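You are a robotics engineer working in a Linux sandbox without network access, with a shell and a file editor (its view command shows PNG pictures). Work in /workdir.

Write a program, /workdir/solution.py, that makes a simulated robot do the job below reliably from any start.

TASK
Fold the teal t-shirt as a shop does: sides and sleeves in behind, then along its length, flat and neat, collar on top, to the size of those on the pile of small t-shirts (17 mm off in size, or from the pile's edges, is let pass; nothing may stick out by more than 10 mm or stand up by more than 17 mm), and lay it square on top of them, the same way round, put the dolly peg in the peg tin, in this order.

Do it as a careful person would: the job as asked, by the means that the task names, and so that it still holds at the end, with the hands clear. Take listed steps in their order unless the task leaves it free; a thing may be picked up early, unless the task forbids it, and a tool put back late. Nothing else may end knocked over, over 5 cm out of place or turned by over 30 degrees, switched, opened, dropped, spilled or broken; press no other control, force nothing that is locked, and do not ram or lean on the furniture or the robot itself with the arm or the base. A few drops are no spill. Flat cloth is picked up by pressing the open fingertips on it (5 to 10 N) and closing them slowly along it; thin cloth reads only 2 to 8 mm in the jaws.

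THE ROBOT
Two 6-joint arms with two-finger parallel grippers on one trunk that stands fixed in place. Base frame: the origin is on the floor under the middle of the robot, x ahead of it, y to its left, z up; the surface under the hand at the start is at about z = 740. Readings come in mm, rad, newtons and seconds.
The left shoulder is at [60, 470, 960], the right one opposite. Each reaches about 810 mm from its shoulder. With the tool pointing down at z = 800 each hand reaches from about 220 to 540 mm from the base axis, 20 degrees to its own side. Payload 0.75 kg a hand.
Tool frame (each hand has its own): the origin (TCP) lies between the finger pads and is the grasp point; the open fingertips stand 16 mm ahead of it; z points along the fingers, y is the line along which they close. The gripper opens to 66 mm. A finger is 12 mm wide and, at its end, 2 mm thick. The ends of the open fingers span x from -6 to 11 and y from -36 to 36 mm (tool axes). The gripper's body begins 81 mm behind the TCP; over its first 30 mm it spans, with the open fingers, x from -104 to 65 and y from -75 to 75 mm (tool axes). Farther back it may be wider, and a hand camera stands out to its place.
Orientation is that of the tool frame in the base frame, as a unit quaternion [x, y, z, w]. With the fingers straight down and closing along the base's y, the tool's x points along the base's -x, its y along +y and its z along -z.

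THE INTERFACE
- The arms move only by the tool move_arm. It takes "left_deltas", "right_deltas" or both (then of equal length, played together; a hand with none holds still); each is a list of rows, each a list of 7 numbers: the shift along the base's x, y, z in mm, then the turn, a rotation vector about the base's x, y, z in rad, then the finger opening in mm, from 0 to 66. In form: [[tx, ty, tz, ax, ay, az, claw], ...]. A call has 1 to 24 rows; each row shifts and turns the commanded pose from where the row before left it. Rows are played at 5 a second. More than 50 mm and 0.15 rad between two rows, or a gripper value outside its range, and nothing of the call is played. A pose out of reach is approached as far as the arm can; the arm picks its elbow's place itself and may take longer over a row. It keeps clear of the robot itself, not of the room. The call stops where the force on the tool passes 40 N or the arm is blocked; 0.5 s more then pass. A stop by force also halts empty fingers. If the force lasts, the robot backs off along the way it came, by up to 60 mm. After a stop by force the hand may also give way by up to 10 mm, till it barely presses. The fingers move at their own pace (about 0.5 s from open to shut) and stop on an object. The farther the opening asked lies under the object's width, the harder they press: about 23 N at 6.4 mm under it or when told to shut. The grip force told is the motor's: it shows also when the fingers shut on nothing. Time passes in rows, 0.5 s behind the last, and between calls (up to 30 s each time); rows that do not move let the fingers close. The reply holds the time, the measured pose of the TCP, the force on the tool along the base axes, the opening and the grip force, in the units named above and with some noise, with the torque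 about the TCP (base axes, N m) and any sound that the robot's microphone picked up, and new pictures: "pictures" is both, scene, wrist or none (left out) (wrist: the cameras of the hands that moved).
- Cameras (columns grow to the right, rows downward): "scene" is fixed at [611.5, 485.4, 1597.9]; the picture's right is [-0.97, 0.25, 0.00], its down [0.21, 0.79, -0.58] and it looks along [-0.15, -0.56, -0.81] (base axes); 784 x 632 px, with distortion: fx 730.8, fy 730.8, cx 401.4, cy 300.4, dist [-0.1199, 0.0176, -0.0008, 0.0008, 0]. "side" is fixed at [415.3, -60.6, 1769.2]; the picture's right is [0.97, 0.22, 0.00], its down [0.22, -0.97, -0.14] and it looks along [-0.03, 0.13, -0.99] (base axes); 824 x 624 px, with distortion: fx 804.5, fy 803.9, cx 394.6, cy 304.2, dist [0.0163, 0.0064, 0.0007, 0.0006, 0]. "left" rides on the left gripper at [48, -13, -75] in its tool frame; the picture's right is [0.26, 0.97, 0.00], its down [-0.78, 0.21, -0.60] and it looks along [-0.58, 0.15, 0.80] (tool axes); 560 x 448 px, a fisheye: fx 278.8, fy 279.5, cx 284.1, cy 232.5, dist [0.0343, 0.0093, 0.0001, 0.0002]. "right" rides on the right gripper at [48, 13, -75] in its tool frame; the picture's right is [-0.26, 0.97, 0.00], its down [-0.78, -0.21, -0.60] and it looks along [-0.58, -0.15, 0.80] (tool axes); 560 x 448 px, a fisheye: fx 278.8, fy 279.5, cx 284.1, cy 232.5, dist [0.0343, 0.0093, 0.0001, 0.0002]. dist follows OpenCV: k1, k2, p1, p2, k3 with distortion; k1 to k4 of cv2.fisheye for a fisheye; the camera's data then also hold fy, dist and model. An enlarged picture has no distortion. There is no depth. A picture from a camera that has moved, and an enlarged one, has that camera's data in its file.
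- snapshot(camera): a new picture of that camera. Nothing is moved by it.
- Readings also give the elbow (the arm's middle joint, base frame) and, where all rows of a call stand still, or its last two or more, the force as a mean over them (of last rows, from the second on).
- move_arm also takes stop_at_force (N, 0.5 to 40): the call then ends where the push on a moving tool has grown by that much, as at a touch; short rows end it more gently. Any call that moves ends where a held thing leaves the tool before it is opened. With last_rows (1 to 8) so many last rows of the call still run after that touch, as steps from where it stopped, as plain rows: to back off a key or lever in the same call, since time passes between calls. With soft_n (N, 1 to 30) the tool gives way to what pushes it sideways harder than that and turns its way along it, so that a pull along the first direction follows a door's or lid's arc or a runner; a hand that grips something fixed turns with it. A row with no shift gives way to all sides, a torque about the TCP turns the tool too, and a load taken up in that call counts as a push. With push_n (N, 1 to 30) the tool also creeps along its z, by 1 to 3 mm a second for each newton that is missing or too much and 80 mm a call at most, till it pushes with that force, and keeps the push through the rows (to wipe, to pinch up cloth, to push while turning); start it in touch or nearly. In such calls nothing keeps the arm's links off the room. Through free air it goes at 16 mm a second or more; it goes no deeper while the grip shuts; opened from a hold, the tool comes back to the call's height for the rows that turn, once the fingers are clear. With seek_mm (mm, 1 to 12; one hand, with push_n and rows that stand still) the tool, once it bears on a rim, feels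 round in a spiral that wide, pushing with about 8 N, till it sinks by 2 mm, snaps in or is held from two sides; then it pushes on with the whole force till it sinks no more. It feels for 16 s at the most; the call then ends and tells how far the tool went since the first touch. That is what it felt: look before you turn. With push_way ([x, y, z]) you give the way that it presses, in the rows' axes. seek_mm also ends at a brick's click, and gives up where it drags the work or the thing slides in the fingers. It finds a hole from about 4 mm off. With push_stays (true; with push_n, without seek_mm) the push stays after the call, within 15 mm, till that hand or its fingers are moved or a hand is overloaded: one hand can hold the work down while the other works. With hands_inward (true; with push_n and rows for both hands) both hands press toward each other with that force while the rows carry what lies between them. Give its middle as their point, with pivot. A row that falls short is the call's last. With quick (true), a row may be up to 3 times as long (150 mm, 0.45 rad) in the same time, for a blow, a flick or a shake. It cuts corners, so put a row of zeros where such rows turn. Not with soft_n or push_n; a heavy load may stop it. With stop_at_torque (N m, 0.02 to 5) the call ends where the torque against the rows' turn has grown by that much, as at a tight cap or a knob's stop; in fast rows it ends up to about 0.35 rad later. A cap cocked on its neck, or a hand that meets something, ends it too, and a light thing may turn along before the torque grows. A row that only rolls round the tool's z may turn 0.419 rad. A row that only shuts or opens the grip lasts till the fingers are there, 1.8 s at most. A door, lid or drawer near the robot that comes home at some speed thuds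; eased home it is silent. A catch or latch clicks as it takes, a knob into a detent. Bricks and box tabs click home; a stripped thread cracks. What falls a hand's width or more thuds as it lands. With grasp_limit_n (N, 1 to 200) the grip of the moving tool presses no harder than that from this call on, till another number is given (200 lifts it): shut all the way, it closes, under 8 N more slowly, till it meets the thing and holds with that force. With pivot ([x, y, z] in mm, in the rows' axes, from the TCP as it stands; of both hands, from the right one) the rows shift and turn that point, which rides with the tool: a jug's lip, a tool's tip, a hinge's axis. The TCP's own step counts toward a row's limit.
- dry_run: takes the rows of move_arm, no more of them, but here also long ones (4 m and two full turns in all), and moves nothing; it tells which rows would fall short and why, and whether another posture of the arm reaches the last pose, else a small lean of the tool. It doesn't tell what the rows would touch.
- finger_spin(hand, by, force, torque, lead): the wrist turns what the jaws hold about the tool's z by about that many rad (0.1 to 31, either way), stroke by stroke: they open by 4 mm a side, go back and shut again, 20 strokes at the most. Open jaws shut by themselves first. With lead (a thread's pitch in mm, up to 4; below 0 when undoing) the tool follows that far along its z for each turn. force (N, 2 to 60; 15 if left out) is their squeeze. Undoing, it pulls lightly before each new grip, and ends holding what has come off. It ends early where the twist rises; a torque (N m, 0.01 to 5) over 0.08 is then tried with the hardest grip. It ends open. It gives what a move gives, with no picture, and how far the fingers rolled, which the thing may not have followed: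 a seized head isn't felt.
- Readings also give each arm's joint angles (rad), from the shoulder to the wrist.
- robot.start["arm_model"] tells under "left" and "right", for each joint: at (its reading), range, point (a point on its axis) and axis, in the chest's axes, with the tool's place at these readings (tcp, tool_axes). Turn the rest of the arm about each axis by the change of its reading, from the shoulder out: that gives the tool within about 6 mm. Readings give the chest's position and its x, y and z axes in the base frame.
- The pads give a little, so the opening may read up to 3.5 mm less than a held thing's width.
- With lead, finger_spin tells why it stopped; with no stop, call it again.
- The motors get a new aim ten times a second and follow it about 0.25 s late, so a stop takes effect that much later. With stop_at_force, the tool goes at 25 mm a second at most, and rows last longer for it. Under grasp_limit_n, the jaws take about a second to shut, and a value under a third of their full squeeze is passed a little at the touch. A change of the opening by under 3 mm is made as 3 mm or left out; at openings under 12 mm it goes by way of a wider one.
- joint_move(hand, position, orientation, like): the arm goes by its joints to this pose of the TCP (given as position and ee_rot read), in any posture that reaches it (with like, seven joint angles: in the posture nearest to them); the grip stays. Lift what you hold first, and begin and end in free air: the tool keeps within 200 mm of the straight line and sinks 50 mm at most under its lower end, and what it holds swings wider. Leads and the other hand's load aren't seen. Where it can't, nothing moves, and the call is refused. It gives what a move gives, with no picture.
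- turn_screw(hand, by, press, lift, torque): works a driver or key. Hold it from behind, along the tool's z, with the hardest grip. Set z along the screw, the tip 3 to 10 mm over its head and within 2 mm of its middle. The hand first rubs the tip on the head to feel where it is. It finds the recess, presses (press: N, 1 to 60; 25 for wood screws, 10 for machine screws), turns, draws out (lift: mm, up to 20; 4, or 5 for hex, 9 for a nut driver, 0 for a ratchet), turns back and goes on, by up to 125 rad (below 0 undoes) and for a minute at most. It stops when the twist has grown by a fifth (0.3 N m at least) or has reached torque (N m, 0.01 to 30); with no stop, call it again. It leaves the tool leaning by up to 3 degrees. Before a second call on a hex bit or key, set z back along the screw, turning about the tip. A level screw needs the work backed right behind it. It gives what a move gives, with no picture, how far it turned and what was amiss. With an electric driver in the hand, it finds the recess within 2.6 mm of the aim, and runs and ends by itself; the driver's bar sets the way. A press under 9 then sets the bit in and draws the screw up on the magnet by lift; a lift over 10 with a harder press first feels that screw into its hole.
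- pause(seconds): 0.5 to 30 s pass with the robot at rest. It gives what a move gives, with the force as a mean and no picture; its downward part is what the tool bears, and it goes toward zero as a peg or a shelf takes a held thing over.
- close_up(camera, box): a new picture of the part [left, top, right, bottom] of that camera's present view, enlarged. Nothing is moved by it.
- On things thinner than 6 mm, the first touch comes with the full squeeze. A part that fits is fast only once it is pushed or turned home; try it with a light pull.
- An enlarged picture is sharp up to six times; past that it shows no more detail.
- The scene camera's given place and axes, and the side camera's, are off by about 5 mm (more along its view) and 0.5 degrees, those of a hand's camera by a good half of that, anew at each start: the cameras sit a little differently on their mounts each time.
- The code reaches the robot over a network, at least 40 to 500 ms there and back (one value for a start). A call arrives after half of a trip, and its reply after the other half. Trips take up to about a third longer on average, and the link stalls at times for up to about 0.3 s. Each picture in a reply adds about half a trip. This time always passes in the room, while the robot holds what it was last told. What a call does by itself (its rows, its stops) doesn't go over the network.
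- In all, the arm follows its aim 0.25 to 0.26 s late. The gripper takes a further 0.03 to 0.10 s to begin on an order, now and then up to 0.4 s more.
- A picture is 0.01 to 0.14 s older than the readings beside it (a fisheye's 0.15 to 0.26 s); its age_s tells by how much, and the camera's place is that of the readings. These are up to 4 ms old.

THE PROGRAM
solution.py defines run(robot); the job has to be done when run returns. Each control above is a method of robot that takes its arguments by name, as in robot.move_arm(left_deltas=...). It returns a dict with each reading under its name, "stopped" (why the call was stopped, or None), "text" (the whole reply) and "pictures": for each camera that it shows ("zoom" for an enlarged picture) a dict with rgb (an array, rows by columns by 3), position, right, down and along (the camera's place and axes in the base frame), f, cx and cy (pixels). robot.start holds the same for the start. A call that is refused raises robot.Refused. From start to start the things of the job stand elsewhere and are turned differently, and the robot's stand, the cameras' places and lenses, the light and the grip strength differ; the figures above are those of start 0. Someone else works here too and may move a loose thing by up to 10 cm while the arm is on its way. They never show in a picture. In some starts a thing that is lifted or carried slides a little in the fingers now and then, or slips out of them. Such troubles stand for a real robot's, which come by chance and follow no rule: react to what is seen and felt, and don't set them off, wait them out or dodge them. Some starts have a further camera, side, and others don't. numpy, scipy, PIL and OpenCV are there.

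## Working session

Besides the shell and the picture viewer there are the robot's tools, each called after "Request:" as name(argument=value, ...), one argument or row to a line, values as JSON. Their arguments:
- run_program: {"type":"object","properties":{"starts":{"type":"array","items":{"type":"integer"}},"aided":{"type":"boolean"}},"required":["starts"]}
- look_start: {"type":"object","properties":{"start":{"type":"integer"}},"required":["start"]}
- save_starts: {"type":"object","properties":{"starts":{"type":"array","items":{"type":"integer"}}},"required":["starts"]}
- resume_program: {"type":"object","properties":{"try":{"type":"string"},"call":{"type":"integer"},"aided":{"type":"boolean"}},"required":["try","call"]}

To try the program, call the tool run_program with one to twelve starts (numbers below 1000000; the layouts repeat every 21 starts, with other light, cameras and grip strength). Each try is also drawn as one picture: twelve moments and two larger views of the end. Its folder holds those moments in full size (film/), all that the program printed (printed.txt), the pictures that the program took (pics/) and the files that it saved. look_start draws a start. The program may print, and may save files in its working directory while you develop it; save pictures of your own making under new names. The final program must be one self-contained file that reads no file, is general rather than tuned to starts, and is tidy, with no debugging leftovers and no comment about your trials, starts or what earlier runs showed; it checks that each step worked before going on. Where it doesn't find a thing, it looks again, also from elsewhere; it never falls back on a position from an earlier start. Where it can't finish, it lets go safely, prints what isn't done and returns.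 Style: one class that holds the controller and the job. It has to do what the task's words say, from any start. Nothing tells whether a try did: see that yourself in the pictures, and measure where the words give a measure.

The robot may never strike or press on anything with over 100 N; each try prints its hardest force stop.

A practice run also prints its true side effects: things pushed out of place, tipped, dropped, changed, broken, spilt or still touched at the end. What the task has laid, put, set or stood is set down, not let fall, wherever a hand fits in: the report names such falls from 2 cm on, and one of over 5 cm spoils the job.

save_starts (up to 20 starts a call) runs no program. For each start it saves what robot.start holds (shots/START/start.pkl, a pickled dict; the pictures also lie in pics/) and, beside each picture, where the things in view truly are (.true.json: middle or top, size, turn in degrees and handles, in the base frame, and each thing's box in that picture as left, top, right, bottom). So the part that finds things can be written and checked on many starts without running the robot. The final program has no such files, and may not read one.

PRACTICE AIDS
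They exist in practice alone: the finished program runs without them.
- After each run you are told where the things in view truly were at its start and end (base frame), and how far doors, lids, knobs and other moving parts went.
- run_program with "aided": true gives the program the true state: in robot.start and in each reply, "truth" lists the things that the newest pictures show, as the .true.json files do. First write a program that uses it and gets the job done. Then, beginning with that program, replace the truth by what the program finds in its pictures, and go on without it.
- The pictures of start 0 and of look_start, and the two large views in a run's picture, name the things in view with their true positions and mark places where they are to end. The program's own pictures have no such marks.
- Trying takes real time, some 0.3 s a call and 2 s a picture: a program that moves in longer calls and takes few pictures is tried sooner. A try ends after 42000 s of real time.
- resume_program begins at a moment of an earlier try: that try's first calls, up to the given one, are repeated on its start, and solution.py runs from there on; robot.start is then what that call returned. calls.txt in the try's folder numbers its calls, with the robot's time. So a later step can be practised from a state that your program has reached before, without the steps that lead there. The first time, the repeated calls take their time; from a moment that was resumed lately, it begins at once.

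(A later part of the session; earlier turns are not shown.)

```bash
cd /workdir && cat src/b_vision.py src/b_wshirt.py
```

```text
def project(view, points):
    """Pixels of points in a view; far outside the picture where the camera cannot see them."""
    p = (points - view.position) @ view.axes
    r = np.hypot(p[..., 0], p[..., 1]) + 1e-9
    k = view.dist
    if view.fisheye:
        t = np.arctan2(r, p[..., 2])
        flat = p[..., :2] * (t * (1 + t * t * (k[0] + t * t * (k[1] + t * t * (k[2] + t * t * k[3])))) / r)[..., None]
        hidden = t > 2.0
    else:
        flat = p[..., :2] / np.maximum(p[..., 2:], 1e-3)
        x, y = flat[..., 0], flat[..., 1]
        s = np.minimum(x * x + y * y, 2.0)
        flat = flat * (1 + s * (k[0] + s * (k[1] + s * k[4])))[..., None] + np.stack(
            [2 * k[2] * x * y + k[3] * (s + 2 * x * x), k[2] * (s + 2 * y * y) + 2 * k[3] * x * y], -1)
        hidden = s > 1.5
    return np.where(hidden[..., None], -1e4, flat * view.focal + view.centre)


def ground(view, pixels, z):
    """Where the rays through some pixels meet the height z."""
    m = (np.asarray(pixels, float).reshape(-1, 1, 2) - view.centre) / view.focal
    undo = cv2.fisheye.undistortPoints if view.fisheye else cv2.undistortPoints
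    rays = np.c_[undo(m, np.eye(3), view.dist)[:, 0], np.ones(len(m))] @ view.axes.T
    return (view.position + rays * ((z - view.position[2]) / np.minimum(rays[:, 2], -1e-3))[:, None])[:, :2]


def from_above(view, image, z, grid=GRID):
    """An image of a view, drawn on the grid at the height z."""
    uv = project(view, np.dstack([grid, np.full(grid.shape[:2], z)])).astype(np.float32)
    return cv2.remap(image.astype(np.float32), uv[..., 0], uv[..., 1], cv2.INTER_LINEAR)


def cells(points):
    """Grid (column, row) of table points."""
    return ((np.asarray(points)[..., :2] - GRID[0, 0]) / CELL)[..., ::-1]


def sample(image, points):
    at = np.moveaxis(cells(points)[..., ::-1], -1, 0)
    return ndimage.map_coordinates(np.asarray(image, np.float32), at, order=1, mode="nearest")


def draw(polygon):
    mask = np.zeros(GRID.shape[:2], np.uint8)
    return cv2.fillPoly(mask, [np.int32(cells(polygon) * 16)], 1, shift=4) > 0


def depth_in(mask):
    """Distance to the mask's border, positive inside."""
    inside, outside = (cv2.distanceTransform(np.uint8(m), cv2.DIST_L2, 5) for m in (mask, ~mask))
    return CELL * np.where(mask, inside - 0.5, 0.5 - outside)


def largest(mask):
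    count, labels, stats, _ = cv2.connectedComponentsWithStats(np.uint8(mask), connectivity=4)
    return labels == 1 + stats[1:, cv2.CC_STAT_AREA].argmax() if count > 1 else mask


def outline(mask):
    """The border of a mask as table points, counterclockwise, one for each cell's length."""
    line = max(cv2.findContours(np.uint8(mask), cv2.RETR_EXTERNAL, cv2.CHAIN_APPROX_NONE)[0], key=len)[:, 0]
    line = ndimage.gaussian_filter1d(line[:, ::-1] * CELL + GRID[0, 0], 1.0, axis=0, mode="wrap")
    line = line if cv2.contourArea(np.float32(line), True) > 0 else line[::-1]
    run = np.r_[0, np.cumsum(norm(np.diff(line, axis=0)))]
    return np.stack([np.interp(np.arange(0, run[-1], CELL), run, c) for c in line.T], -1)


def colour_masks(rgb, white):
    """Which pixels show what, by their colour against the table's."""
    light = cv2.GaussianBlur(rgb, (0, 0), 0.7).astype(np.float32) / np.float32(white)
    hue, sat, val = cv2.split(cv2.cvtColor(light, cv2.COLOR_RGB2HSV))
    level = np.percentile(val, 97)
    return Bag(
        teal=(hue > 150) & (hue < 215) & (sat > 0.27) & (val > 0.04 * level),
        tin=((hue < 14) | (hue > 340)) & (sat > 0.42) & (val > 0.1 * level),
        pile=(hue > 14) & (hue < 34) & (sat > 0.45) & (val > 0.25 * level),
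        peg=(hue > 22) & (hue < 52) & (sat > 0.2) & (val > 0.3 * level),
        duck=(hue > 38) & (hue < 75) & (sat > 0.35) & (val > 0.25 * level),
        table=(sat < 0.16) & (val > 0.62 * level),
        dark=(sat < 0.45) & (val < 0.3 * level), val=val / level)


def mirrored(half):
    """A whole outline from its left half."""
    half = np.array(half, float)
    return np.vstack([half, half[::-1] * vec(1, -1)])


def rounded_box(length, width, radius, heights):
    ring = [vec(length / 2 - radius, width / 2 - radius) * np.sign(way(a)) + radius * way(a)
            for a in np.arange(0.01, 6.28, np.pi / 8)]
    return np.array([[*p, TABLE + z] for z in heights for p in ring])


# The solid things: points on their skin (long side along x), and the height of their middle.
PILE_LENGTH, PILE_WIDTH, PILE_TOP = 229.0, 189.0, TABLE + 62
FOLDED = mirrored([(100, 0), (103, 35), (111, 58), (86, 91), (-10, 92), (-101, 90), (-110, 80), (-112, 0)])
THINGS = {
    "tin": Bag(skin=np.vstack([rounded_box(149, 99, 19, (6, 49)), rounded_box(140, 90, 15, (1,))]), z=TABLE + 25),
    "peg": Bag(skin=np.vstack([rounded_box(107, 15, 6, (7,)), rounded_box(100, 8, 3, (1, 14))]), z=TABLE + 7),
    "pile": Bag(skin=np.array([[*p, z] for p in FOLDED for z in (PILE_TOP - 9, PILE_TOP - 3)]), z=PILE_TOP - 6)}
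SPOKES = np.array([way(a) for a in np.arange(6) * np.pi / 6])


def extent(pixels):
    """Middle and half width of a blob along each spoke."""
    along = pixels @ SPOKES.T
    return np.array([along.max(0) + along.min(0), along.max(0) - along.min(0)]) / 2


def sightings(view, name):
    """The blobs of a view that could be the thing, each with its rough place and whether it is wholly seen."""
    thing, found = THINGS[name], []
    count, labels, stats, _ = cv2.connectedComponentsWithStats(np.uint8(getattr(view.masks, name)))
    for label in 1 + np.flatnonzero(stats[1:, cv2.CC_STAT_AREA] > 40):
        blob = np.uint8(labels == label)
        ring = cv2.dilate(blob, np.ones((7, 7))) > blob
        hull = cv2.convexHull(cv2.findNonZero(blob))[:, 0].astype(float)
        spots = ground(view, hull, thing.z)
        if spots[:, 0].min() < 120 or abs(spots).max() > 960 or blob.sum() < 0.45 * cv2.contourArea(np.float32(hull)):
            continue
        centre = vec(*cv2.minAreaRect(np.float32(spots))[0])
        seen = extent(hull) + [[0], [0.5]]
        turns = np.arange(0, 2 * np.pi if name == "pile" else np.pi, 0.05)
        misfit = [abs(extent(project(view, place(thing.skin, vec(*centre, a))))[1] - seen[1]).mean() for a in turns]
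        whole = view.free[ring].all() and view.masks.dark[ring].mean() < 0.3
        if min(misfit) < 1 + (0.13 if whole or name == "peg" else 0.3) * seen[1].mean():
            found.append(Bag(view=view, seen=seen, whole=whole, at=vec(*centre, turns[np.argmin(misfit)])))
    return found


def sighting_error(sighting, name, at):
    model = extent(project(sighting.view, place(THINGS[name].skin, at)))
    return ((model - sighting.seen) * [[0.6], [0.25]]).ravel()


def agreeing(found, within):
    """The biggest group of sightings that tell the same place."""
    groups = [[b for b in found if norm(a.at[:2] - b.at[:2]) < within] for a in found]
    return max(groups, key=lambda g: len({id(s.view) for s in g}), default=[])


def sharpness(view):
    """How well a view shows each cell of the table: better from near and from straight above."""
    ray = np.dstack([GRID, np.full(GRID.shape[:2], TABLE)]) - view.position
    return ray[..., 2] ** 2 / (ray * ray).sum(-1) ** 2


def table_room(views, used):
    """Each cell's distance from the table's edges: long straight steps in brightness around the used cells."""
    inside = GRID[used].mean(0)
    slope, total = 0, 1e-12
    for view in views:
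        m = view.masks
        plain = view.free & (cv2.dilate(np.uint8(m.teal | m.tin | m.duck), np.ones((5, 5))) == 0)
        weight = cv2.erode(np.uint8(from_above(view, plain, TABLE) > 0.99), np.ones((9, 9))) * sharpness(view)
        shade = cv2.GaussianBlur(np.log(from_above(view, m.val, TABLE) + 0.15), (0, 0), 1.5)
        slope = slope + np.dstack(np.gradient(shade)) * weight[..., None]
        total = total + weight
    slope = slope / total[..., None]
    steep = (norm(slope) > 0.006) & (GRID[..., 0] > 200)
    points, slope = GRID[steep] - inside, slope[steep]

    def edge(angle):
        square = -slope @ way(angle) > 0.9 * norm(slope)
        reach = np.int32(np.clip(points[square] @ way(angle) / CELL, 0, 599))
        length = CELL * np.bincount(reach, np.minimum(norm(slope[square]) / 0.015, 1), 600)
        length[:int(((GRID[used] - inside) @ way(angle)).max() / CELL) - 10] = 0
        strong = np.flatnonzero(length > max(260, 0.5 * length.max()))
        return length.max(), (strong[0] + length[strong[0]:strong[0] + 8].argmax()) * CELL if len(strong) else 2000

    skew = max(np.radians(np.arange(-60, 60, 0.7)), key=lambda a: edge(a + np.pi)[0] + edge(a + np.pi / 2)[0])
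    rooms = [edge(skew + a)[1] - (GRID - inside) @ way(skew + a) for a in np.arange(4) * np.pi / 2]
    return np.minimum(np.min(rooms, axis=0), GRID[..., 0] - 200)


def cloth_map(views, z=TABLE + 4):
    """The shirt from above: the cells that every view which sees them shows as cloth."""
    cloth, seen = np.ones(GRID.shape[:2], np.float32), np.zeros(GRID.shape[:2], bool)
    duck = np.zeros(GRID.shape[:2], np.float32)
    for view in views:
        m = view.masks
        teal = m.teal & view.free
        whole = ndimage.binary_fill_holes(teal)
        count, labels = cv2.connectedComponents(np.uint8(m.duck & view.free))
        for label in np.unique(labels[cv2.dilate(np.uint8(teal), np.ones((5, 5))) > 0])[1:]:
            blob = np.uint8(labels == label)
            if teal[cv2.dilate(blob, np.ones((7, 7))) > cv2.dilate(blob, np.ones((3, 3)))].mean() > 0.4:
                whole |= cv2.dilate(blob, np.ones((3, 3))) > 0
        whole = ndimage.binary_fill_holes(whole)
        sees = from_above(view, view.free & (whole | ~m.dark), z) > 0.99
        cloth = np.where(sees, np.minimum(cloth, from_above(view, cv2.GaussianBlur(np.float32(whole), (0, 0), 0.6), z)), cloth)
        duck = np.maximum(duck, from_above(view, m.duck & whole, z))
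        seen |= sees
    mask = largest(cv2.morphologyEx(np.uint8(seen & (cloth > 0.5)), cv2.MORPH_OPEN, np.ones((3, 3))) > 0)
    area = mask.sum() * CELL ** 2
    if area < 6000:
        return None
    mask = ndimage.binary_fill_holes(mask)
    rim = cv2.dilate(np.uint8(mask), np.ones((5, 5))) > mask
    return Bag(mask=mask, area=area, centre=GRID[mask].mean(0), outline=outline(mask), depth=depth_in(mask),
               duck=GRID[mask & (duck > 0.5)], hidden=1 - seen[rim].mean(), views=views)


# The flat shirt in its own frame: the origin in the middle of the hem, x toward the collar.
HALF_WIDTH, LENGTH = 156.0, 428.0
BODY = mirrored([(0, 0), (0, HALF_WIDTH), (245, HALF_WIDTH), (385, 135), (LENGTH, 48), (LENGTH - 9, 0)])
SHIRT = mirrored([(0, 0), (0, HALF_WIDTH), (245, HALF_WIDTH), (226, 182), (298, 234), (385, 135), (LENGTH, 48),
                  (LENGTH - 9, 0)])


def along_border(polygon, step):
    ends = zip(polygon, np.roll(polygon, -1, axis=0))
    return np.vstack([np.linspace(a, b, int(norm(b - a) / step), endpoint=False) for a, b in ends])


def corners(cloth, radius=28):
    """The outline's convex corners, each with the way it points and how sharp it is (0 straight, 0.5 square)."""
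    disc = np.array([r * way(a) for r in np.linspace(0.3, 1, 4) * radius for a in np.arange(24) * np.pi / 12])
    covered = sample(cloth.mask, cloth.outline[:, None] + disc)
    sharp = 1 - 2 * covered.mean(1)
    peaks = np.flatnonzero((sharp == ndimage.maximum_filter1d(sharp, 21, mode="wrap")) & (sharp > 0.12))
    return [Bag(point=cloth.outline[i], out=-unit(covered[i] @ disc), sharp=sharp[i]) for i in peaks]


def shirt_fit(cloth):
    """Places (x, y, turn) of the flat shirt that best explain the cloth's outline, best first, each with its score."""
    border = np.unique(np.vstack([along_border(BODY, 6), along_border(SHIRT, 6)]).round(), axis=0)
    inner = GRID[::4, ::4][cloth.mask[::4, ::4]]
    shift = vec(300, 0, 0)
    beyond = np.clip(-depth_in(draw(place(SHIRT, shift))) / 25 - 0.2, 0, 1)

    def score(at, slack):
        matched = np.exp(-(sample(cloth.depth, place(border, at)) / slack) ** 2).sum() * 6
        return matched - 1.6 * sample(beyond, place(unplace(inner, at), shift)).sum()

    span = np.arange(-75, 76) * 8.0
    window = cloth.centre + np.stack(np.meshgrid(span, span, indexing="ij"), -1)
    depth = sample(cloth.depth, window)
    ridge, solid, starts = np.float32(np.exp(-(depth / 14) ** 2)), np.float32(depth > 0), []
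    patch = window[33:-33, 33:-33] - cloth.centre
    for angle in np.arange(72) * np.pi / 36:
        at = vec(*(-215 * way(angle)), angle)
        edge = np.zeros(patch.shape[:2], np.float32)
        np.add.at(edge, tuple(np.int32((place(border, at) / 8).round() + 42).T), 6)
        within = np.float32(1 - sample(beyond, place(unplace(patch, at), shift)))
        votes = cv2.matchTemplate(ridge, edge, cv2.TM_CCORR) + 1.6 * cv2.matchTemplate(solid, within, cv2.TM_CCORR)
        cell = np.unravel_index(votes.argmax(), votes.shape)
        starts.append((votes.max(), at + vec(*(cloth.centre + (vec(*cell) - 33) * 8), 0)))
    votes = np.array([start[0] for start in starts])
    fits = []
    for i in sorted(np.flatnonzero(votes == ndimage.maximum_filter1d(votes, 5, mode="wrap")), key=lambda i: -votes[i])[:5]:
        first = starts[i][1]
        best = minimize(lambda at: -score(at, 8), first, method="Nelder-Mead", options=dict(
            initial_simplex=first + np.vstack([np.zeros(3), np.diag([8, 8, 0.04])]), xatol=0.3, fatol=0.5, maxiter=80))
        fits.append(Bag(at=best.x, score=-best.fun))
    return sorted(fits, key=lambda fit: -fit.score)
```

```bash
cd /workdir && cat src/c_control.py
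```

```text
# Poses of the right hand (the left one mirrors them): out of the way, and three that overlook the table.
REST = (300, -470, 1080, 0, 0, 0)
ACROSS = (460, -215, 1160, 0.8, 0.43, 2.0)
OVER = (378, -185, 1140, 0.5, 0.1, -1.45)
WIDE = (400, -556, 1210, 0.5, 0.25, 1.7)
# Close looks at the solid things: distance, and heading off the arm's own.
CLOSE_LOOKS = {"tin": ((230, 0.0),), "peg": ((200, 0.9), (110, 0.0)), "pile": ((340, 0.8), (340, 0.0))}
# Where they can be gripped (place in their own frame, the jaws' lie, a penalty), and what the jaws then read.
GRASPS = {"peg": [(0, 0, 2, 0, 0)],
          "tin": [(x, y, 28, 0, abs(x) / 150) for x in (-35, 0, 35) for y in (-49, 49)]
          + [(x, 0, 28, np.pi / 2, 0.4) for x in (-74, 74)]}
GRIPPED = {"peg": (8, 19), "tin": (0.6, 7)}
# The height from which the shirt hangs free.
HANG = 440.0
# What must be clear for the folding, about the middle of the hem.
WORK_AREA = mirrored([(-70, 0), (-70, 250), (320, 270), (440, 150), (460, 0)])


class Unfinished(Exception):
    """A step of the job could not be done."""


class ShirtFolder:
    """The controller and the job."""

    def __init__(self, robot):
        self.robot, self.reply = robot, robot.start
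        # What the calibration finds. A hand: six joint offsets, then the turn and shift of its camera.
        self.errors = {"left": np.zeros(12), "right": np.zeros(12), "scene": np.zeros(6), "side": np.zeros(6)}
        self.white, self.things, self.homes, self.arms = {}, {}, {}, {}
        self.room, self.cloth, self.bench = None, None, vec(300, 0, 0)
        for hand in HANDS:
            self.arms[hand] = Bag(grip=66, floor=TABLE + 4)
            self.take_stock(hand, [np.zeros(6)])

    # ---- Readings

    def measured(self, hand):
        return vec(*self.reply[hand + "_position"]), Rotation.from_quat(self.reply[hand + "_ee_rot"]).as_matrix()

    def joints(self, hand):
        return arm_joints(hand, *self.measured(hand))

    def gap(self, hand):
        return self.reply[hand + "_finger_gap"]

    def tip(self, hand):
        """Where the fingertips truly are."""
        tcp, axes = arm_chain(hand, self.joints(hand) + self.errors[hand][:6])[:2]
        return tcp + FINGERTIP * axes[:, 2]

    def actual(self, hand, like):
        """The pose that the hand is in, with the roll of the pose like."""
        axes = self.measured(hand)[1] @ turn(2, -like[5])
        tip = self.tip(hand)
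        heading = like[3] + wrap(bearing(axes[:, 1]) - np.pi / 2 - like[3])
        return vec(*tip, heading, np.arctan2(axes[:2, 2] @ way(heading), -axes[2, 2]), like[5])

    # ---- Motion

    def between(self, hand, start, goal, share):
        """A pose on the way, leaning further where it would be out of reach."""
        pose = start + (goal - start) * share
        for extra in np.arange(0, 0.6, 0.04):
            leaning = pose + vec(0, 0, 0, 0, extra, 0)
            if share == 1 or reachable(hand, leaning, 0.3):
                return leaning
        return pose

    def aim(self, hand, pose):
        """The command that brings the hand to a pose, allowing for sag and friction."""
        arm = self.arms[hand]
        q = arm_joints(hand, *tool_frame(pose)) - self.errors[hand][:6]
        arm.going = np.clip(arm.going + (q - arm.q) / 0.004, -1, 1)
        arm.q = q
        lead = q + joint_lag(hand, q, arm.going)
        lead[2] = max(lead[2], 0.16)
        return arm_chain(hand, lead)[:2]

    def move(self, plan, step=45.0, **options):
        """Play a plan: for each hand that moves, equally many stops, each a pose or (pose, opening).

        A pose of None stays where the hand is. Returns whether the whole plan was played.
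        """
        stops = {hand: [s if isinstance(s, tuple) else (s, None) for s in plan[hand]] for hand in plan}
        rows = {hand: [] for hand in plan}
        for leg in zip(*stops.values()):
            start = {hand: self.arms[hand].pose for hand in plan}
            goal = {hand: start[hand] if pose is None else pose for hand, (pose, _) in zip(plan, leg)}
            grips = {hand: (self.arms[hand].grip, self.arms[hand].grip if grip is None else grip)
                     for hand, (_, grip) in zip(plan, leg)}
            count = max(max(norm((goal[h] - start[h])[:3]) / step, norm((goal[h] - start[h])[3:]) / 0.13) for h in plan)
            for share in np.linspace(0, 1, max(2, int(np.ceil(count)) + 1))[1:]:
                poses = {hand: self.between(hand, start[hand], goal[hand], share) for hand in plan}
                shifts = {}
                for hand, pose in poses.items():
                    arm = self.arms[hand]
                    tcp, axes = self.aim(hand, pose)
                    shifts[hand] = np.r_[tcp - arm.command[0], Rotation.from_matrix(axes @ arm.command[1].T).as_rotvec()]
                    arm.command, arm.pose, arm.grip = (tcp, axes), pose, grips[hand][1]
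                most = 2.95 if options.get("quick") else 1
                parts = max(1, *(int(np.ceil(max(norm(s[:3]) / 49.5, norm(s[3:]) / 0.149) / most)) for s in shifts.values()))
                for hand, shift in shifts.items():
                    rows[hand] += [Bag(row=[*map(float, shift / parts), float(self.arms[hand].grip)], pose=poses[hand])] * parts
        total = len(rows[next(iter(plan))])
        size = int(np.ceil(total / np.ceil(total / 24)))
        for first in range(0, total, size):
            batch = {hand + "_deltas": [r.row for r in rows[hand][first:first + size]] for hand in plan}
            self.reply = self.robot.move_arm(**batch, **options)
            if self.reply["stopped"] or "out of reach" in self.reply["text"]:
                for hand in plan:
                    self.take_stock(hand, [r.pose for r in rows[hand][first:first + size]])
                return False
        return True

    def take_stock(self, hand, poses):
        """Guess the command from the readings, as after a move along these poses that was cut short."""
        arm = self.arms[hand]
        arm.pose = self.actual(hand, min(poses, key=lambda p: norm(p[:3] - self.tip(hand))))
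        arm.q, arm.going, arm.doubt = self.joints(hand), np.zeros(6), 5.0
        arm.command = arm_chain(hand, arm.q + joint_lag(hand, arm.q, arm.going))[:2]

    def learn(self, hand):
        """In free air, how far the hand is off tells where its command truly is."""
        arm = self.arms[hand]
        share = arm.doubt / (arm.doubt + 1)
        (tcp, axes), (meant, meant_axes) = self.measured(hand), arm_chain(hand, arm.q)[:2]
        twist = Rotation.from_matrix(axes @ meant_axes.T) ** share
        arm.command = arm.command[0] + share * (tcp - meant), twist.as_matrix() @ arm.command[1]
        arm.doubt = share + 0.02

    # ---- Cameras

    def view(self, name, picture=None):
        """A picture with its camera's data and its colour masks."""
        if picture is None:
            picture = self.robot.snapshot(camera=name)["pictures"][name]
        u, _, v = np.linalg.svd(np.column_stack([picture["right"], picture["down"], picture["along"]]))
        view = Bag(name=name, rgb=picture["rgb"], given=(vec(*picture["position"]), u @ v),
                   focal=vec(picture["f"], picture.get("fy", picture["f"])), centre=vec(picture["cx"], picture["cy"]),
                   fisheye=picture.get("model") == "fisheye", dist=vec(*picture.get("dist", [0] * 5)))
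        free = np.zeros(view.rgb.shape[:2], np.uint8)
        free[2:-2, 2:-2] = 1
        if name in HANDS:
            tcp, axes = self.measured(name)
            view.q = self.joints(name)
            view.position, view.axes = view.given
            view.given = (view.position - tcp) @ axes, axes.T @ view.axes
            free &= cv2.circle(np.zeros_like(free), np.int32(view.centre).tolist(), 310, 1, -1)
            for side in (1, -1):
                finger = (FINGER + vec(0, self.gap(name) / 2, 0)) * vec(1, side, 1)
                edges = np.linspace(finger[:, None], finger[None], 6).reshape(-1, 3)
                cv2.fillConvexPoly(free, cv2.convexHull(np.int32(project(view, tcp + edges @ axes.T))), 0)
            free = cv2.erode(free, np.ones((7, 7)))
        self.orient(view, self.errors)
        for hand in set(HANDS) - {name}:
            middles, radii = arm_balls(hand, *self.measured(hand))
            for pixel, size in zip(project(view, middles), 1.35 * radii / norm(middles - view.position)):
                cv2.circle(free, np.int32(pixel).tolist(), int(size * view.focal[0]), 0, -1)
        view.free = free > 0
        if name not in self.white:
            self.white[name] = self.table_colour(view)
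        view.masks = colour_masks(view.rgb, self.white[name])
        return view

    @staticmethod
    def table_colour(view):
        rgb = view.rgb[view.free].astype(float)
        high, low = rgb.max(1), rgb.min(1)
        pale = (high > 0.7 * np.percentile(high, 95)) & (high - low < 0.3 * high)
        return np.median(rgb[pale], axis=0)

    @staticmethod
    def orient(view, errors):
        """Set a view's true place and axes from the calibration."""
        error, (position, axes) = errors[view.name], view.given
        position, axes = position + error[-3:], axes @ cv2.Rodrigues(error[-6:-3].copy())[0]
        if view.name in HANDS:
            tcp, tool = arm_chain(view.name, view.q + error[:6])[:2]
            position, axes = tcp + tool @ position, tool @ axes
        view.position, view.axes = position, axes

    def calibrate(self, views):
        """Find the errors of arms and cameras, and the solid things' places, from how all views agree."""
        found = {name: agreeing([s for view in views for s in sightings(view, name)], 70) for name in THINGS}
        rough = {name: max(group, key=lambda s: (s.whole, s.seen[1].mean())).at for name, group in found.items() if group}
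        found = {name: [s for s in found[name] if s.whole] for name in rough}
        spread = np.r_[np.tile(np.r_[0.02, 0.025, 0.025, 0.045, 0.04, 0.045, [0.005] * 3, [2.0] * 3], 2),
                       np.tile(np.r_[[0.007] * 3, [4.0] * 3], 2)]

        def unpack(x):
            errors = dict(zip(self.errors, np.split(x[:36] * spread, (12, 24, 30))))
            return errors, dict(zip(found, x[36:].reshape(-1, 3) * vec(10, 10, 0.1)))

        def misfit(x):
            errors, places = unpack(x)
            for view in views:
                self.orient(view, errors)
            misses = [sighting_error(s, name, places[name]) for name in found for s in found[name]]
            return np.concatenate([x[:36], 0.05 * (x - start)[36:], *misses])

        start = np.concatenate([np.zeros(36), *(at / vec(10, 10, 0.1) for at in rough.values())])
        fit = least_squares(misfit, start, loss="soft_l1", max_nfev=40, diff_step=1e-4)
        fit = least_squares(misfit, fit.x, loss="cauchy", f_scale=1.5, max_nfev=20, diff_step=1e-4)
        misfit(fit.x)
        self.errors, self.things = unpack(fit.x)
```

```bash
cd /workdir && cat src/d_things.py
```

```text
    # ---- Looking

    @staticmethod
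    def own(hand, pose):
        """A pose of the right hand, mirrored for the left."""
        return vec(*pose) * (vec(1, -1, 1, -1, 1, -1) if hand == "left" else 1)

    def travel(self, goals, grip=None, height=TABLE + 125):
        """Take empty hands through free air to these poses, and the other hand out of their way."""
        goals = dict(goals)
        for hand in HANDS:
            if hand not in goals and (self.arms[hand].pose[1] * SIDE[hand] < 400 or self.arms[hand].pose[2] < 1000):
                goals[hand] = self.own(hand, REST)
        plan = {}
        for hand, goal in goals.items():
            up, over = self.arms[hand].pose.copy(), goal.copy()
            up[2], over[2] = max(up[2], height), max(over[2], height)
            plan[hand] = [up, (over, grip), goal]
        for first in (None, *HANDS):
            ways = {h: [self.between(h, plan[h][0], plan[h][1][0], np.clip(2 * t - (h != first), 0, 1) if first else t)
                        for t in np.linspace(0.1, 0.9, 9)] for h in plan}
            if len(plan) < 2 or min(clearance(dict(zip(ways, poses))) for poses in zip(*ways.values())) > 5:
                break
        if first:
            plan = {h: [p[0], p[1], None, p[2]] if h == first else [p[0], None, p[1], p[2]] for h, p in plan.items()}
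        if plan and not self.move(plan):
            return False
        for hand in plan:
            self.learn(hand)
        return True

    def look_from(self, goals):
        self.travel(goals, 66)
        return [self.view(hand) for hand in goals]

    def look_at(self, hand, point, distance, aside=0.0):
        """A view of a point, with the fingers aimed at it from a distance; None if it is too far off."""
        heading = outward(hand, point) + aside
        for tilt in np.arange(0.1, 1.0, 0.05):
            pose = vec(*(point + distance * vec(*(-np.sin(tilt) * way(heading)), np.cos(tilt))), heading, tilt, 0)
            if reachable(hand, pose, 0.6):
                return self.look_from({hand: pose})[0]
        return None

    def survey(self):
        """Look the table over, calibrate, and find the table's edges and the things on it."""
        self.travel({}, 66)
        views = [self.view(name) for name in self.robot.start["pictures"] if name not in HANDS]
        for pose in (WIDE, ACROSS, OVER):
            views += self.look_from({hand: self.own(hand, pose) for hand in HANDS})
        self.calibrate(views)
        for hand, names in (("left", ("tin", "peg")), ("right", ("peg", "tin", "pile"))):
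            for name in names:
                if name in self.things:
                    point = vec(*self.things[name][:2], THINGS[name].z)
                    views += [self.look_at(hand, point, *how) for how in CLOSE_LOOKS[name]]
        views = [view for view in views if view]
        self.calibrate(views)
        cloth = cloth_map(views[:8])
        if cloth is None:
            raise Unfinished("the teal t-shirt is not in sight")
        self.cloth = cloth
        self.room = table_room(views, self.keep_out() < 0)
        for name in THINGS:
            if name not in self.things:
                self.locate(name)

    def nearer_hand(self, point):
        return min(HANDS, key=lambda hand: norm(point[:2] - SHOULDER[hand][:2]))

    def sight(self, name, views):
        """Take a thing's place from the views, if they show it. Returns whether they show all of it."""
        found = [s for view in views if view for s in sightings(view, name) if sample(self.room, s.at[None, :2])[0] > -20]
        if not found:
            return False
        best = max(found, key=lambda s: (s.whole, s.seen[1].mean()))
        at = best.at
        if best.whole:
            at = least_squares(lambda at: sighting_error(best, name, at), at, x_scale=(10, 10, 0.1)).x
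        before = self.things.get(name, at)[2]
        self.things[name] = vec(*at[:2], before + wrap(at[2] - before, np.pi))
        return best.whole

    def locate(self, name, hand=None):
        """Look at a thing from close by; where it is not where it was, search the table for it."""
        distance, searches = CLOSE_LOOKS[name][-1][0], [OVER, WIDE, ACROSS]
        for attempt in range(12):
            before = self.things.get(name)
            if before is not None:
                point = vec(*before[:2], THINGS[name].z)
                eye = hand if hand and attempt < 6 else self.nearer_hand(point)
                view = self.look_at(eye, point, distance + 30 * (attempt // 3), (0, 0.6, -0.6)[attempt % 3])
                if self.sight(name, [view]) and norm(self.things[name][:2] - before[:2]) < 35:
                    return self.things[name]
            if self.things.get(name) is before:
                self.sight(name, self.look_from({h: self.own(h, searches[attempt % 3]) for h in HANDS}))
        raise Unfinished(f"the {name} cannot be found")

    # ---- The tin and the peg

    def keep_out(self, without=None):
        """Distance of each cell from the other things on the table."""
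        taken = self.cloth.mask.copy() if self.cloth else np.zeros(GRID.shape[:2], bool)
        for name, at in self.things.items():
            if name != without:
                taken |= draw(cv2.convexHull(np.float32(place(THINGS[name].skin, at)[:, :2]))[:, 0])
        return -depth_in(taken)

    def free_places(self, name, room, toward, pull):
        """Places (x, y, turn) where the thing stands on the table, best first: with most room, and near a point."""
        spots = GRID[::10, ::10].reshape(-1, 2)
        spots = spots[np.min([norm(spots - SHOULDER[hand][:2]) for hand in HANDS], axis=0) < 800]
        room, skin = np.minimum(room, self.keep_out(name) - 35), THINGS[name].skin[:16, :2]
        places, scores = [], []
        for angle in np.arange(12) * np.pi / 12:
            points = spots[:, None] + place(skin, vec(0, 0, angle))
            stands = sample(self.room, points).min(1) > 10
            places.append(np.c_[spots, np.full(len(spots), angle)][stands])
            scores.append((np.minimum(sample(room, points).min(1), 60) - pull * norm(spots - toward))[stands])
        best = np.vstack(places)[np.argsort(-np.concatenate(scores))[:1500]]
        return [at + vec(0, 0, half) for at in best for half in (0, np.pi)]

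    def carrying(self, name, start, goals, hands=HANDS):
        """How one hand can take the thing at start and set it down level at the first goal that allows it."""
        grasps = []
        for hand in hands:
            for x, y, z, along, penalty in GRASPS[name]:
                for heading, skew, tilt in product(along + vec(0, np.pi), (0, -0.25, 0.25), np.arange(0, 0.85, 0.1)):
                    grasp = Bag(hand=hand, tip=vec(x, y, TABLE + z), heading=heading, tilt=tilt)
                    grasp.take = holding(grasp, start, skew)
                    if grasp.take is not None:
                        grasp.cost = penalty + tilt + 3 * abs(skew) + 0.3 * abs(grasp.take[3] - outward(hand, grasp.take))
                        grasps.append(grasp)
        grasps.sort(key=lambda grasp: grasp.cost)
        for goal in goals:
            for grasp in grasps:
                grasp.put, grasp.goal = holding(grasp, goal), goal
                if grasp.put is not None:
                    return grasp
        return None

    def carry(self, name, grasp, rise=0.0):
        """Take the thing and set it down rise above the table. Returns whether it was held all the way."""
        hand, (low, high) = grasp.hand, GRIPPED[name]
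        take, put = (pose + raised(self.arms[hand].floor - TABLE - 2) for pose in (grasp.take, grasp.put))
        self.travel({hand: take + raised(45)}, 36)
        if not (self.move({hand: [take, (None, 0)]}, step=15) and low < self.gap(hand) < high):
            self.let_go(hand, take[2])
            return False
        self.homes.setdefault(name, self.things[name])
        held = unplace(place(THINGS[name].skin, self.things[name])[:, :2], take[[0, 1, 3]])
        swept = np.vstack([place(held, pose[[0, 1, 3]]) for pose in np.linspace(take, put, 25)[1:]])
        lift = raised(14 if sample(self.keep_out(name), swept).min() > 5 else 70 if rise else 110)
        if not (self.move({hand: [take + lift, put + lift]}, step=35) and self.gap(hand) > low):
            self.things[name] = vec(*self.tip(hand)[:2], self.things[name][2] + self.arms[hand].pose[3] - take[3])
            self.let_go(hand, take[2] + rise)
            return False
        self.things[name] = grasp.goal
        self.let_go(hand, put[2] + rise)
        return True

    def let_go(self, hand, z):
        """Lower what the hand may still hold to the height z, open, and rise."""
        pose = self.arms[hand].pose.copy()
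        if self.gap(hand) > 0.7:
            pose[2] = z
            self.move({hand: [pose]}, step=12)
        self.move({hand: [(None, min(self.gap(hand) + 13, 40)), pose + raised(65)]}, step=25)

    def bring(self, name, goals, rise=0.0):
        """One try at bringing the thing to one of the goals; if no hand can, to where both hands reach it."""
        at = self.locate(name)
        grasp = self.carrying(name, at, goals)
        if grasp is None:
            grasp, rise = self.carrying(name, at, self.free_places(name, self.room, vec(370, 0), 0.25)), 0.0
        if grasp is None:
            raise Unfinished(f"the {name} is out of reach")
        if grasp.hand != self.nearer_hand(at):
            grasp = self.carrying(name, self.locate(name, grasp.hand), [grasp.goal], [grasp.hand])
        return grasp is not None and self.carry(name, grasp, rise)

    def clear_away(self, name):
        """Set the thing aside if it lies where the shirt is to be folded."""
        away = -depth_in(draw(place(WORK_AREA, self.bench)) | self.way_to_pile())
        goals = self.free_places(name, np.minimum(away, 2 * self.room), vec(560, 400), 0.06)
        goals = goals[:next((i for i, at in enumerate(goals) if self.carrying(name, at, [at])), 0) + 300]
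        enough = min(0, sample(away, place(THINGS[name].skin, goals[-1])).min()) - 12
        for _ in range(7):
            if sample(away, place(THINGS[name].skin, self.things[name])).min() > enough:
                return
            self.bring(name, goals)
            self.locate(name)
        raise Unfinished(f"the {name} could not be set aside")

    def way_to_pile(self):
        """The cells over which the shirt travels: from its heap to the bench, and on to the pile."""
        ends = np.vstack([self.cloth.outline, place(FOLDED, self.things["pile"]), place(FOLDED + vec(300, 0), self.bench)])
        return draw(cv2.convexHull(np.float32(ends))[:, 0])

    def put_tin_back(self):
        home = self.homes.get("tin")
        for _ in range(7):
            at = self.locate("tin")
            if home is None or (norm(at[:2] - home[:2]) < 22 and abs(wrap(at[2] - home[2])) < 0.3):
                return
            self.bring("tin", [home + vec(0, 0, skew) for skew in (0, -0.2, 0.2)])
        raise Unfinished("the tin could not be put back")

    def peg_in_tin(self):
        """Whether the peg is seen on the tin's floor."""
        hand = self.nearer_hand(self.things["tin"])
        floor = draw(place(rounded_box(144, 94, 15, (0,)), self.locate("tin", hand)))
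        view = self.view(hand)
        return (from_above(view, view.masks.peg & view.free, TABLE + 10)[floor] > 0.5).sum() * CELL ** 2 > 450

    def put_peg_in_tin(self):
        for _ in range(7):
            if self.peg_in_tin():
                return
            tin = self.things["tin"]
            self.bring("peg", [tin + vec(0, 0, skew + half) for skew in (0, -0.3, 0.3, -0.6, 0.6) for half in (0, np.pi)], 5)
        raise Unfinished("the peg is not in the tin")
```

```bash
cd /workdir && cat src/e_cloth.py
```

```text
    # ---- Handling cloth

    def look_at_shirt(self):
        """Map the shirt from above, from more places where some of its outline is hidden."""
        views, before = [], self.cloth
        shift = vec(0, np.clip(before.centre[1], -110, 110), 0, 0, 0, 0)
        for pose in (ACROSS, OVER, WIDE):
            views += self.look_from({hand: self.own(hand, pose) + shift * (pose is BENCH) for hand in HANDS})
            if pose is BENCH:
                views += [self.view(name) for name in self.robot.start["pictures"] if name not in HANDS]
            cloth = cloth_map(views)
            if cloth and (cloth.hidden < 0.02 or pose is WIDE):
                self.cloth = cloth
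                return cloth
        raise Unfinished("the teal t-shirt is not in sight")

    def pinch_poses(self, bites):
        """The poses for bites: a point on the cloth's edge, the way out there, and how deep and along what to close."""
        likes = {}
        for hand, bite in bites.items():
            home = outward(hand, bite.point)
            likes[hand] = home + wrap(bite.closing + np.pi / 2 - home, np.pi), 0.1
        middles = {hand: bite.point - bite.depth * bite.out for hand, bite in bites.items()}
        poses = poses_at({h: vec(*(middles[h] + 4 * way(outward(h, middles[h]))), self.arms[h].floor) for h in bites}, likes)
        for hand in poses or ():
            poses[hand][:2] = middles[hand] + 4 * way(poses[hand][3])
        return poses

    def edge_shift(self, view, point):
        """How far the cloth's edge about a point lies from the map's in a close view."""
        patch = point + GRID[:56, :56] - GRID[28, 28]
        seen = from_above(view, view.free & (view.masks.teal | ~view.masks.dark), TABLE + 6, patch) > 0.99
        seen &= norm(patch - point) < 50
        cloth = from_above(view, view.masks.teal, TABLE + 6, patch)[seen]
        shifts = [vec(*shift) for shift in product(np.arange(-16, 17, 2), repeat=2)]
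        return min(shifts, key=lambda s: abs(sample(self.cloth.mask, patch[seen] - s) - cloth).sum() + 0.25 * s @ s)

    def pinch(self, bites):
        """Press the open fingertips on the cloth and close them. Returns whether every hand holds cloth."""
        poses = self.pinch_poses(bites)
        if poses is None or not self.travel({hand: pose + raised(42) for hand, pose in poses.items()}, self.OPENING):
            return False
        for hand, pose in poses.items():
            pose[:2] += self.edge_shift(self.view(hand), bites[hand].point)
        self.move({hand: [(pose + raised(20), bites[hand].opening), pose - raised(2)] for hand, pose in poses.items()}, step=15)
        for _ in range(4):
            deeper = {}
            for hand in poses:
                reach = norm(self.tip(hand)[:2] - SHOULDER[hand][:2])
                push = self.reply[hand + "_wrist_force"][2] - 2000 / reach
                if push < 4.5 and self.arms[hand].pose[2] > TABLE - 22:
                    deeper[hand] = [self.arms[hand].pose - raised((8 - push) * reach ** 2 / 440e3)]
            if not deeper or not self.move(deeper):
                break
        self.move({hand: [(None, 0)] for hand in poses})
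        for hand in poses:
            self.arms[hand].pinched = self.arms[hand].pose[3:5].copy()
            self.arms[hand].floor = min(self.tip(hand)[2], TABLE + 8, self.arms[hand].floor + 3)
        return self.holds(poses)

    def holds(self, hands):
        return all(self.arms[hand].grip == 0 and self.gap(hand) > 0.8 for hand in hands)

    def lead(self, tracks, spin=0.0, step=45.0):
        """Lead the held cloth along tracks (x, y, height over the table), turning the hands by spin on the way."""
        plan = {hand: [] for hand in tracks}
        for stops in zip(*tracks.values()):
            for hand in tracks:
                self.arms[hand].pinched[0] += spin / len(tracks[hand])
            tips = {hand: vec(*stop) + vec(0, 0, self.arms[hand].floor) for hand, stop in zip(tracks, stops)}
            likes = {hand: self.arms[hand].pinched for hand in tracks}
            for _ in range(40):
                poses = poses_at(tips, likes)
                if poses:
                    break
                tips = {hand: tip - 4 * vec(*way(outward(hand, tip)), 0) for hand, tip in tips.items()}
            else:
                return False
            for hand in tracks:
                plan[hand].append(poses[hand])
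        return self.move(plan, step) and self.holds(tracks)

    def release(self, strokes):
        """Open, and stroke each hand's pinch flat on the way out."""
        plan = {}
        for hand, stroke in strokes.items():
            pose = self.arms[hand].pose
            out = self.between(hand, pose, pose + vec(*stroke, 0, 0, 0, 0), 0.999)
            plan[hand] = [(None, self.PARTING), out, out + raised(50)]
        self.move(plan, step=25)

    def put_down(self):
        """After a slip or a miss, lay what the hands still hold down toward the robot, and let go."""
        holding = [hand for hand in HANDS if self.holds([hand])]
        empty = [hand for hand in HANDS if hand not in holding]
        height = max([self.tip(hand)[2] - TABLE for hand in holding], default=0)
        if height > 120 and empty:
            self.move({empty[0]: [self.arms[empty[0]].pose + raised(30), self.own(empty[0], REST)]})
            self.lead({holding[0]: [self.on_bench(400, 0, 470), self.on_bench(0, 0, 14)]})
        elif height > 30:
            self.lead({hand: [vec(*self.tip(hand)[:2], 20)] for hand in holding})
        self.release({hand: vec(0, 0) for hand in HANDS if self.arms[hand].grip < 10} or {"left": vec(0, 0)})

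    def on_bench(self, x, y, height):
        return place(vec(x, y, height), self.bench)

    def corner_bite(self, corner, depth=None):
        return Bag(point=corner.point, out=corner.out, depth=depth or self.DEPTH, closing=bearing(corner.out), opening=self.OPENING)

    def lay(self, bites, width=None):
        """Take the shirt by two points, let it hang, pull it taut, and lay it out toward the robot."""
        if not self.pinch(bites):
            return False
        held = {hand: self.tip(hand)[:2] for hand in HANDS}
        span = held["left"] - held["right"]
        spin, half = wrap(self.bench[2] + np.pi / 2 - bearing(span)), max(norm(span) / 2, 90)

        def abreast(*stops):
            return {hand: [self.on_bench(x, SIDE[hand] * half, z) for x, z in stops] for hand in HANDS}

        middle = (held["left"] + held["right"]) / 2
        tracks = {hand: [vec(*held[hand], 60)] for hand in HANDS}
        for share in (0.5, 1):
            centre = middle + share * (self.on_bench(330, 0, 0)[:2] - middle)
            for hand in HANDS:
                tracks[hand].append(vec(*(centre + SIDE[hand] * half * way(bearing(span) + share * spin)), 60 + share * (HANG - 60)))
        if not self.lead(tracks, spin):
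            return False
        while half < (width or 460) / 2:
            apart, half = norm(self.tip("left") - self.tip("right")), half + 11
            if not self.lead(abreast((330, HANG))):
                return False
            if norm(self.tip("left") - self.tip("right")) - apart < 11 and 2 * half - norm(self.tip("left") - self.tip("right")) > 12:
                half -= 7
                break
        far = next(x for x in np.arange(520, 300, -10) if poses_at(
            {hand: track[0] + vec(0, 0, TABLE + 4) for hand, track in abreast((x, HANG)).items()}, {h: (0, 1.3) for h in HANDS}))
        self.lead(abreast((far, HANG)))
        self.peek()
        if not self.lead(abreast((far - 90, HANG - 70), (50, 45), (0, self.LOW)), step=self.LAY_STEP):
            return False
        self.release({hand: -self.STROKE * way(self.bench[2]) for hand in HANDS})
        return True

    def drag(self, hand, bite, goal):
        """Pull the shirt over the table by one point."""
        if not self.pinch({hand: bite}):
            return False
        if not self.lead({hand: [vec(*self.tip(hand)[:2], 30), vec(*goal, 30), vec(*goal, 12)]}):
            return False
        self.release({hand: vec(0, 0)})
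        return True

    def free_pair(self, cloth):
        """Two corners to hang a crumpled shirt by: a heap's farthest apart, else those that last hung free."""
        def merit(pair):
            span = pair[0].point - pair[1].point
            if cloth.area < 55000:
                return norm(span) + 60 * (pair[0].sharp + pair[1].sharp) + 30 * np.sign(span[1])
            beyond = ((cloth.outline - pair[0].point) @ -left_of(unit(span))).max()
            ahead = sum(unplace(corner.point, self.bench)[0] for corner in pair)
            return 0.5 * ahead + 200 * (pair[0].sharp + pair[1].sharp) - abs(norm(span) - 305) - beyond - 1000 * (span[1] < 0)

        return sorted(permutations(corners(cloth), 2), key=merit, reverse=True)

    def spread_once(self, cloth):
        for pair in self.free_pair(cloth)[:12]:
            bites = {hand: self.corner_bite(corner) for hand, corner in zip(HANDS, pair)}
            if cloth.area < 55000:
                for bite in bites.values():
                    bite.depth, bite.opening, bite.closing = 24, 56, bite.closing + np.pi / 2
            if self.pinch_poses(bites):
                return self.lay(bites)
            for hand, other in (HANDS, HANDS[::-1]):
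                if not self.pinch_poses({hand: bites[hand]}) and self.pinch_poses({other: bites[hand]}):
                    return self.drag(other, bites[hand], self.on_bench(170, SIDE[hand] * 70, 0)[:2])
        corner = min(corners(cloth), key=lambda corner: norm(corner.point - self.on_bench(100, 0, 0)[:2]))
        goal = corner.point + 130 * unit(self.on_bench(150, 0, 0)[:2] - cloth.centre)
        return self.drag(self.nearer_hand(corner.point), self.corner_bite(corner), goal)

    # ---- Folding

    def frame(self, cloth, at):
        """The shirt's frame made exact: along its straight sides, from the middle of its near end."""
        for _ in range(2):
            local = unplace(cloth.outline, at)
            hem = np.percentile(local[abs(local[:, 1]) < 70, 0], 25)
            lower = local[(local[:, 0] > hem + 40) & (local[:, 0] < hem + 190)]
            lines = [np.polyfit(*(lower[side * lower[:, 1] > 0] - vec(hem, 0)).T, 1) for side in (1, -1)]
            slope, middle = np.mean(lines, axis=0)
            at = vec(*place(vec(hem, middle), at), at[2] + slope)
        return at

    def edge_bite(self, cloth, at, toward, closing=None, within=(-np.inf, np.inf), **how):
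        """A bite at the outline's farthest point toward an angle (shirt's frame), within a stretch of its length."""
        local = unplace(cloth.outline, at)
        reach = np.where((local[:, 0] > within[0]) & (local[:, 0] < within[1]), local @ way(toward), -np.inf)
        point = cloth.outline[reach > reach.max() - 1.5].mean(0)
        closing = toward if closing is None else closing
        return Bag(**{"point": point, "out": way(at[2] + toward), "closing": at[2] + closing, "depth": self.DEPTH,
                      "opening": self.OPENING, **how})

    def pull_sleeves(self, cloth, at):
        """Pull both sleeves out at once."""
        top = unplace(cloth.outline, at)[:, 0].max()
        bites = {hand: self.edge_bite(cloth, at, SIDE[hand] * 1.5, within=(top - 215, top - 70)) for hand in HANDS}
        if not self.pinch(bites):
            return False
        tracks = {}
        for hand, bite in bites.items():
            start = unplace(self.tip(hand)[:2], at)
            end = vec(np.clip(start[0] + 10, top - 170, top - 125), SIDE[hand] * np.clip(abs(start[1]) + 50, 0, 226))
            tracks[hand] = [place(vec(*stop), at) for stop in ((*start, 35), (*end, 30), (*end, self.LOW))]
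        if not self.lead(tracks, step=25):
            return False
        self.release({hand: self.STROKE * way(at[2] + SIDE[hand] * 1.5) for hand in HANDS})
        return True

    def fold_over(self, bites, edge, inward, landing):
        """Fold the cloth over by two bites so that its new edge runs through a point, square to the way inward."""
        if not self.pinch(bites):
            return False
        tracks = {}
        for hand in bites:
            start = self.tip(hand)[:2]
            radius = (edge - start) @ inward - self.SLACK
            tracks[hand] = [vec(*(start + inward * radius * (1 - np.cos(a))),
                                self.ARCH * radius * np.sin(a) + landing[hand] * min(a / 1.5, 1))
                            for a in np.arange(1, 7) * np.pi / 6]
        if not self.lead(tracks, step=30):
            return False
        self.peek()
        self.release({hand: self.STROKE * inward for hand in bites})
        return True

    def fold_side(self, cloth, at, hand, second):
        side, other = SIDE[hand], HANDS[hand == "left"]
        bites = {hand: self.edge_bite(cloth, at, side * 1.45, within=(180, 360)),
                 other: self.edge_bite(cloth, at, side * 2.36, within=(-50, 60))}
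        return self.fold_over(bites, place(vec(0, side * 93), at), -side * way(at[2] + np.pi / 2),
                              {hand: self.LOW + 4 + 8 * second, other: self.LOW + 2})

    def fold_hem(self, cloth, at):
        top = unplace(cloth.outline, at)[:, 0].max()
        bites = {hand: self.edge_bite(cloth, at, SIDE[hand] * 2.36, SIDE[hand] * 1.17, (-50, 60), depth=18, opening=44) for hand in HANDS}
        return self.fold_over(bites, place(vec(top - 234, 0), at), way(at[2]), {hand: self.LOW + 14 for hand in HANDS})

    def pile_place(self):
        """The pile's place, its x toward the collars."""
        at = self.locate("pile", "right")
        view = self.view("right")
        top = from_above(view, view.masks.pile, PILE_TOP - 5)
        return max((at, at + vec(0, 0, np.pi)), key=lambda at: top[draw(place(FOLDED, at))].mean())

    def put_on_pile(self, cloth, at, pile):
        local = unplace(cloth.outline, at)
        start, length = local[:, 0].min(), np.ptp(local[:, 0])
        middle = local[(local[:, 0] > start + 20) & (local[:, 0] < start + 150), 1]
        middle = (np.percentile(middle, 25) + np.percentile(middle, 75)) / 2
        edge = local[abs(local[:, 1] - middle) < 15, 0].min()
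        bite = Bag(point=place(vec(edge, middle), at), out=-way(at[2]), closing=at[2], depth=self.BITE - 25, opening=50)
        if not self.pinch({"right": bite}):
            return False
        held, rest = self.tip("right")[:2], PILE_TOP - TABLE
        end = -length / 2 + 12
        if not self.lead({"right": [vec(*held, 50), vec(*(held + 70 * way(at[2])), length + 20)]}):
            return False
        self.peek()
        if not self.lead({"right": [vec(*(held + 70 * way(at[2]) + place(vec(end + length, 0), pile)) / 2, rest + length + 30),
                                    place(vec(end + length + 25, 0, rest + length + 15), pile)]}, wrap(pile[2] - at[2]) - np.pi, 35):
            return False
        self.peek()
        if not self.lead({"right": [place(vec(end + 25, 0, rest + 30), pile), place(vec(end, 0, rest + 14), pile)]}, step=25):
            return False
        self.peek()
        self.release({"right": -self.STROKE * way(pile[2])})
        return True
```

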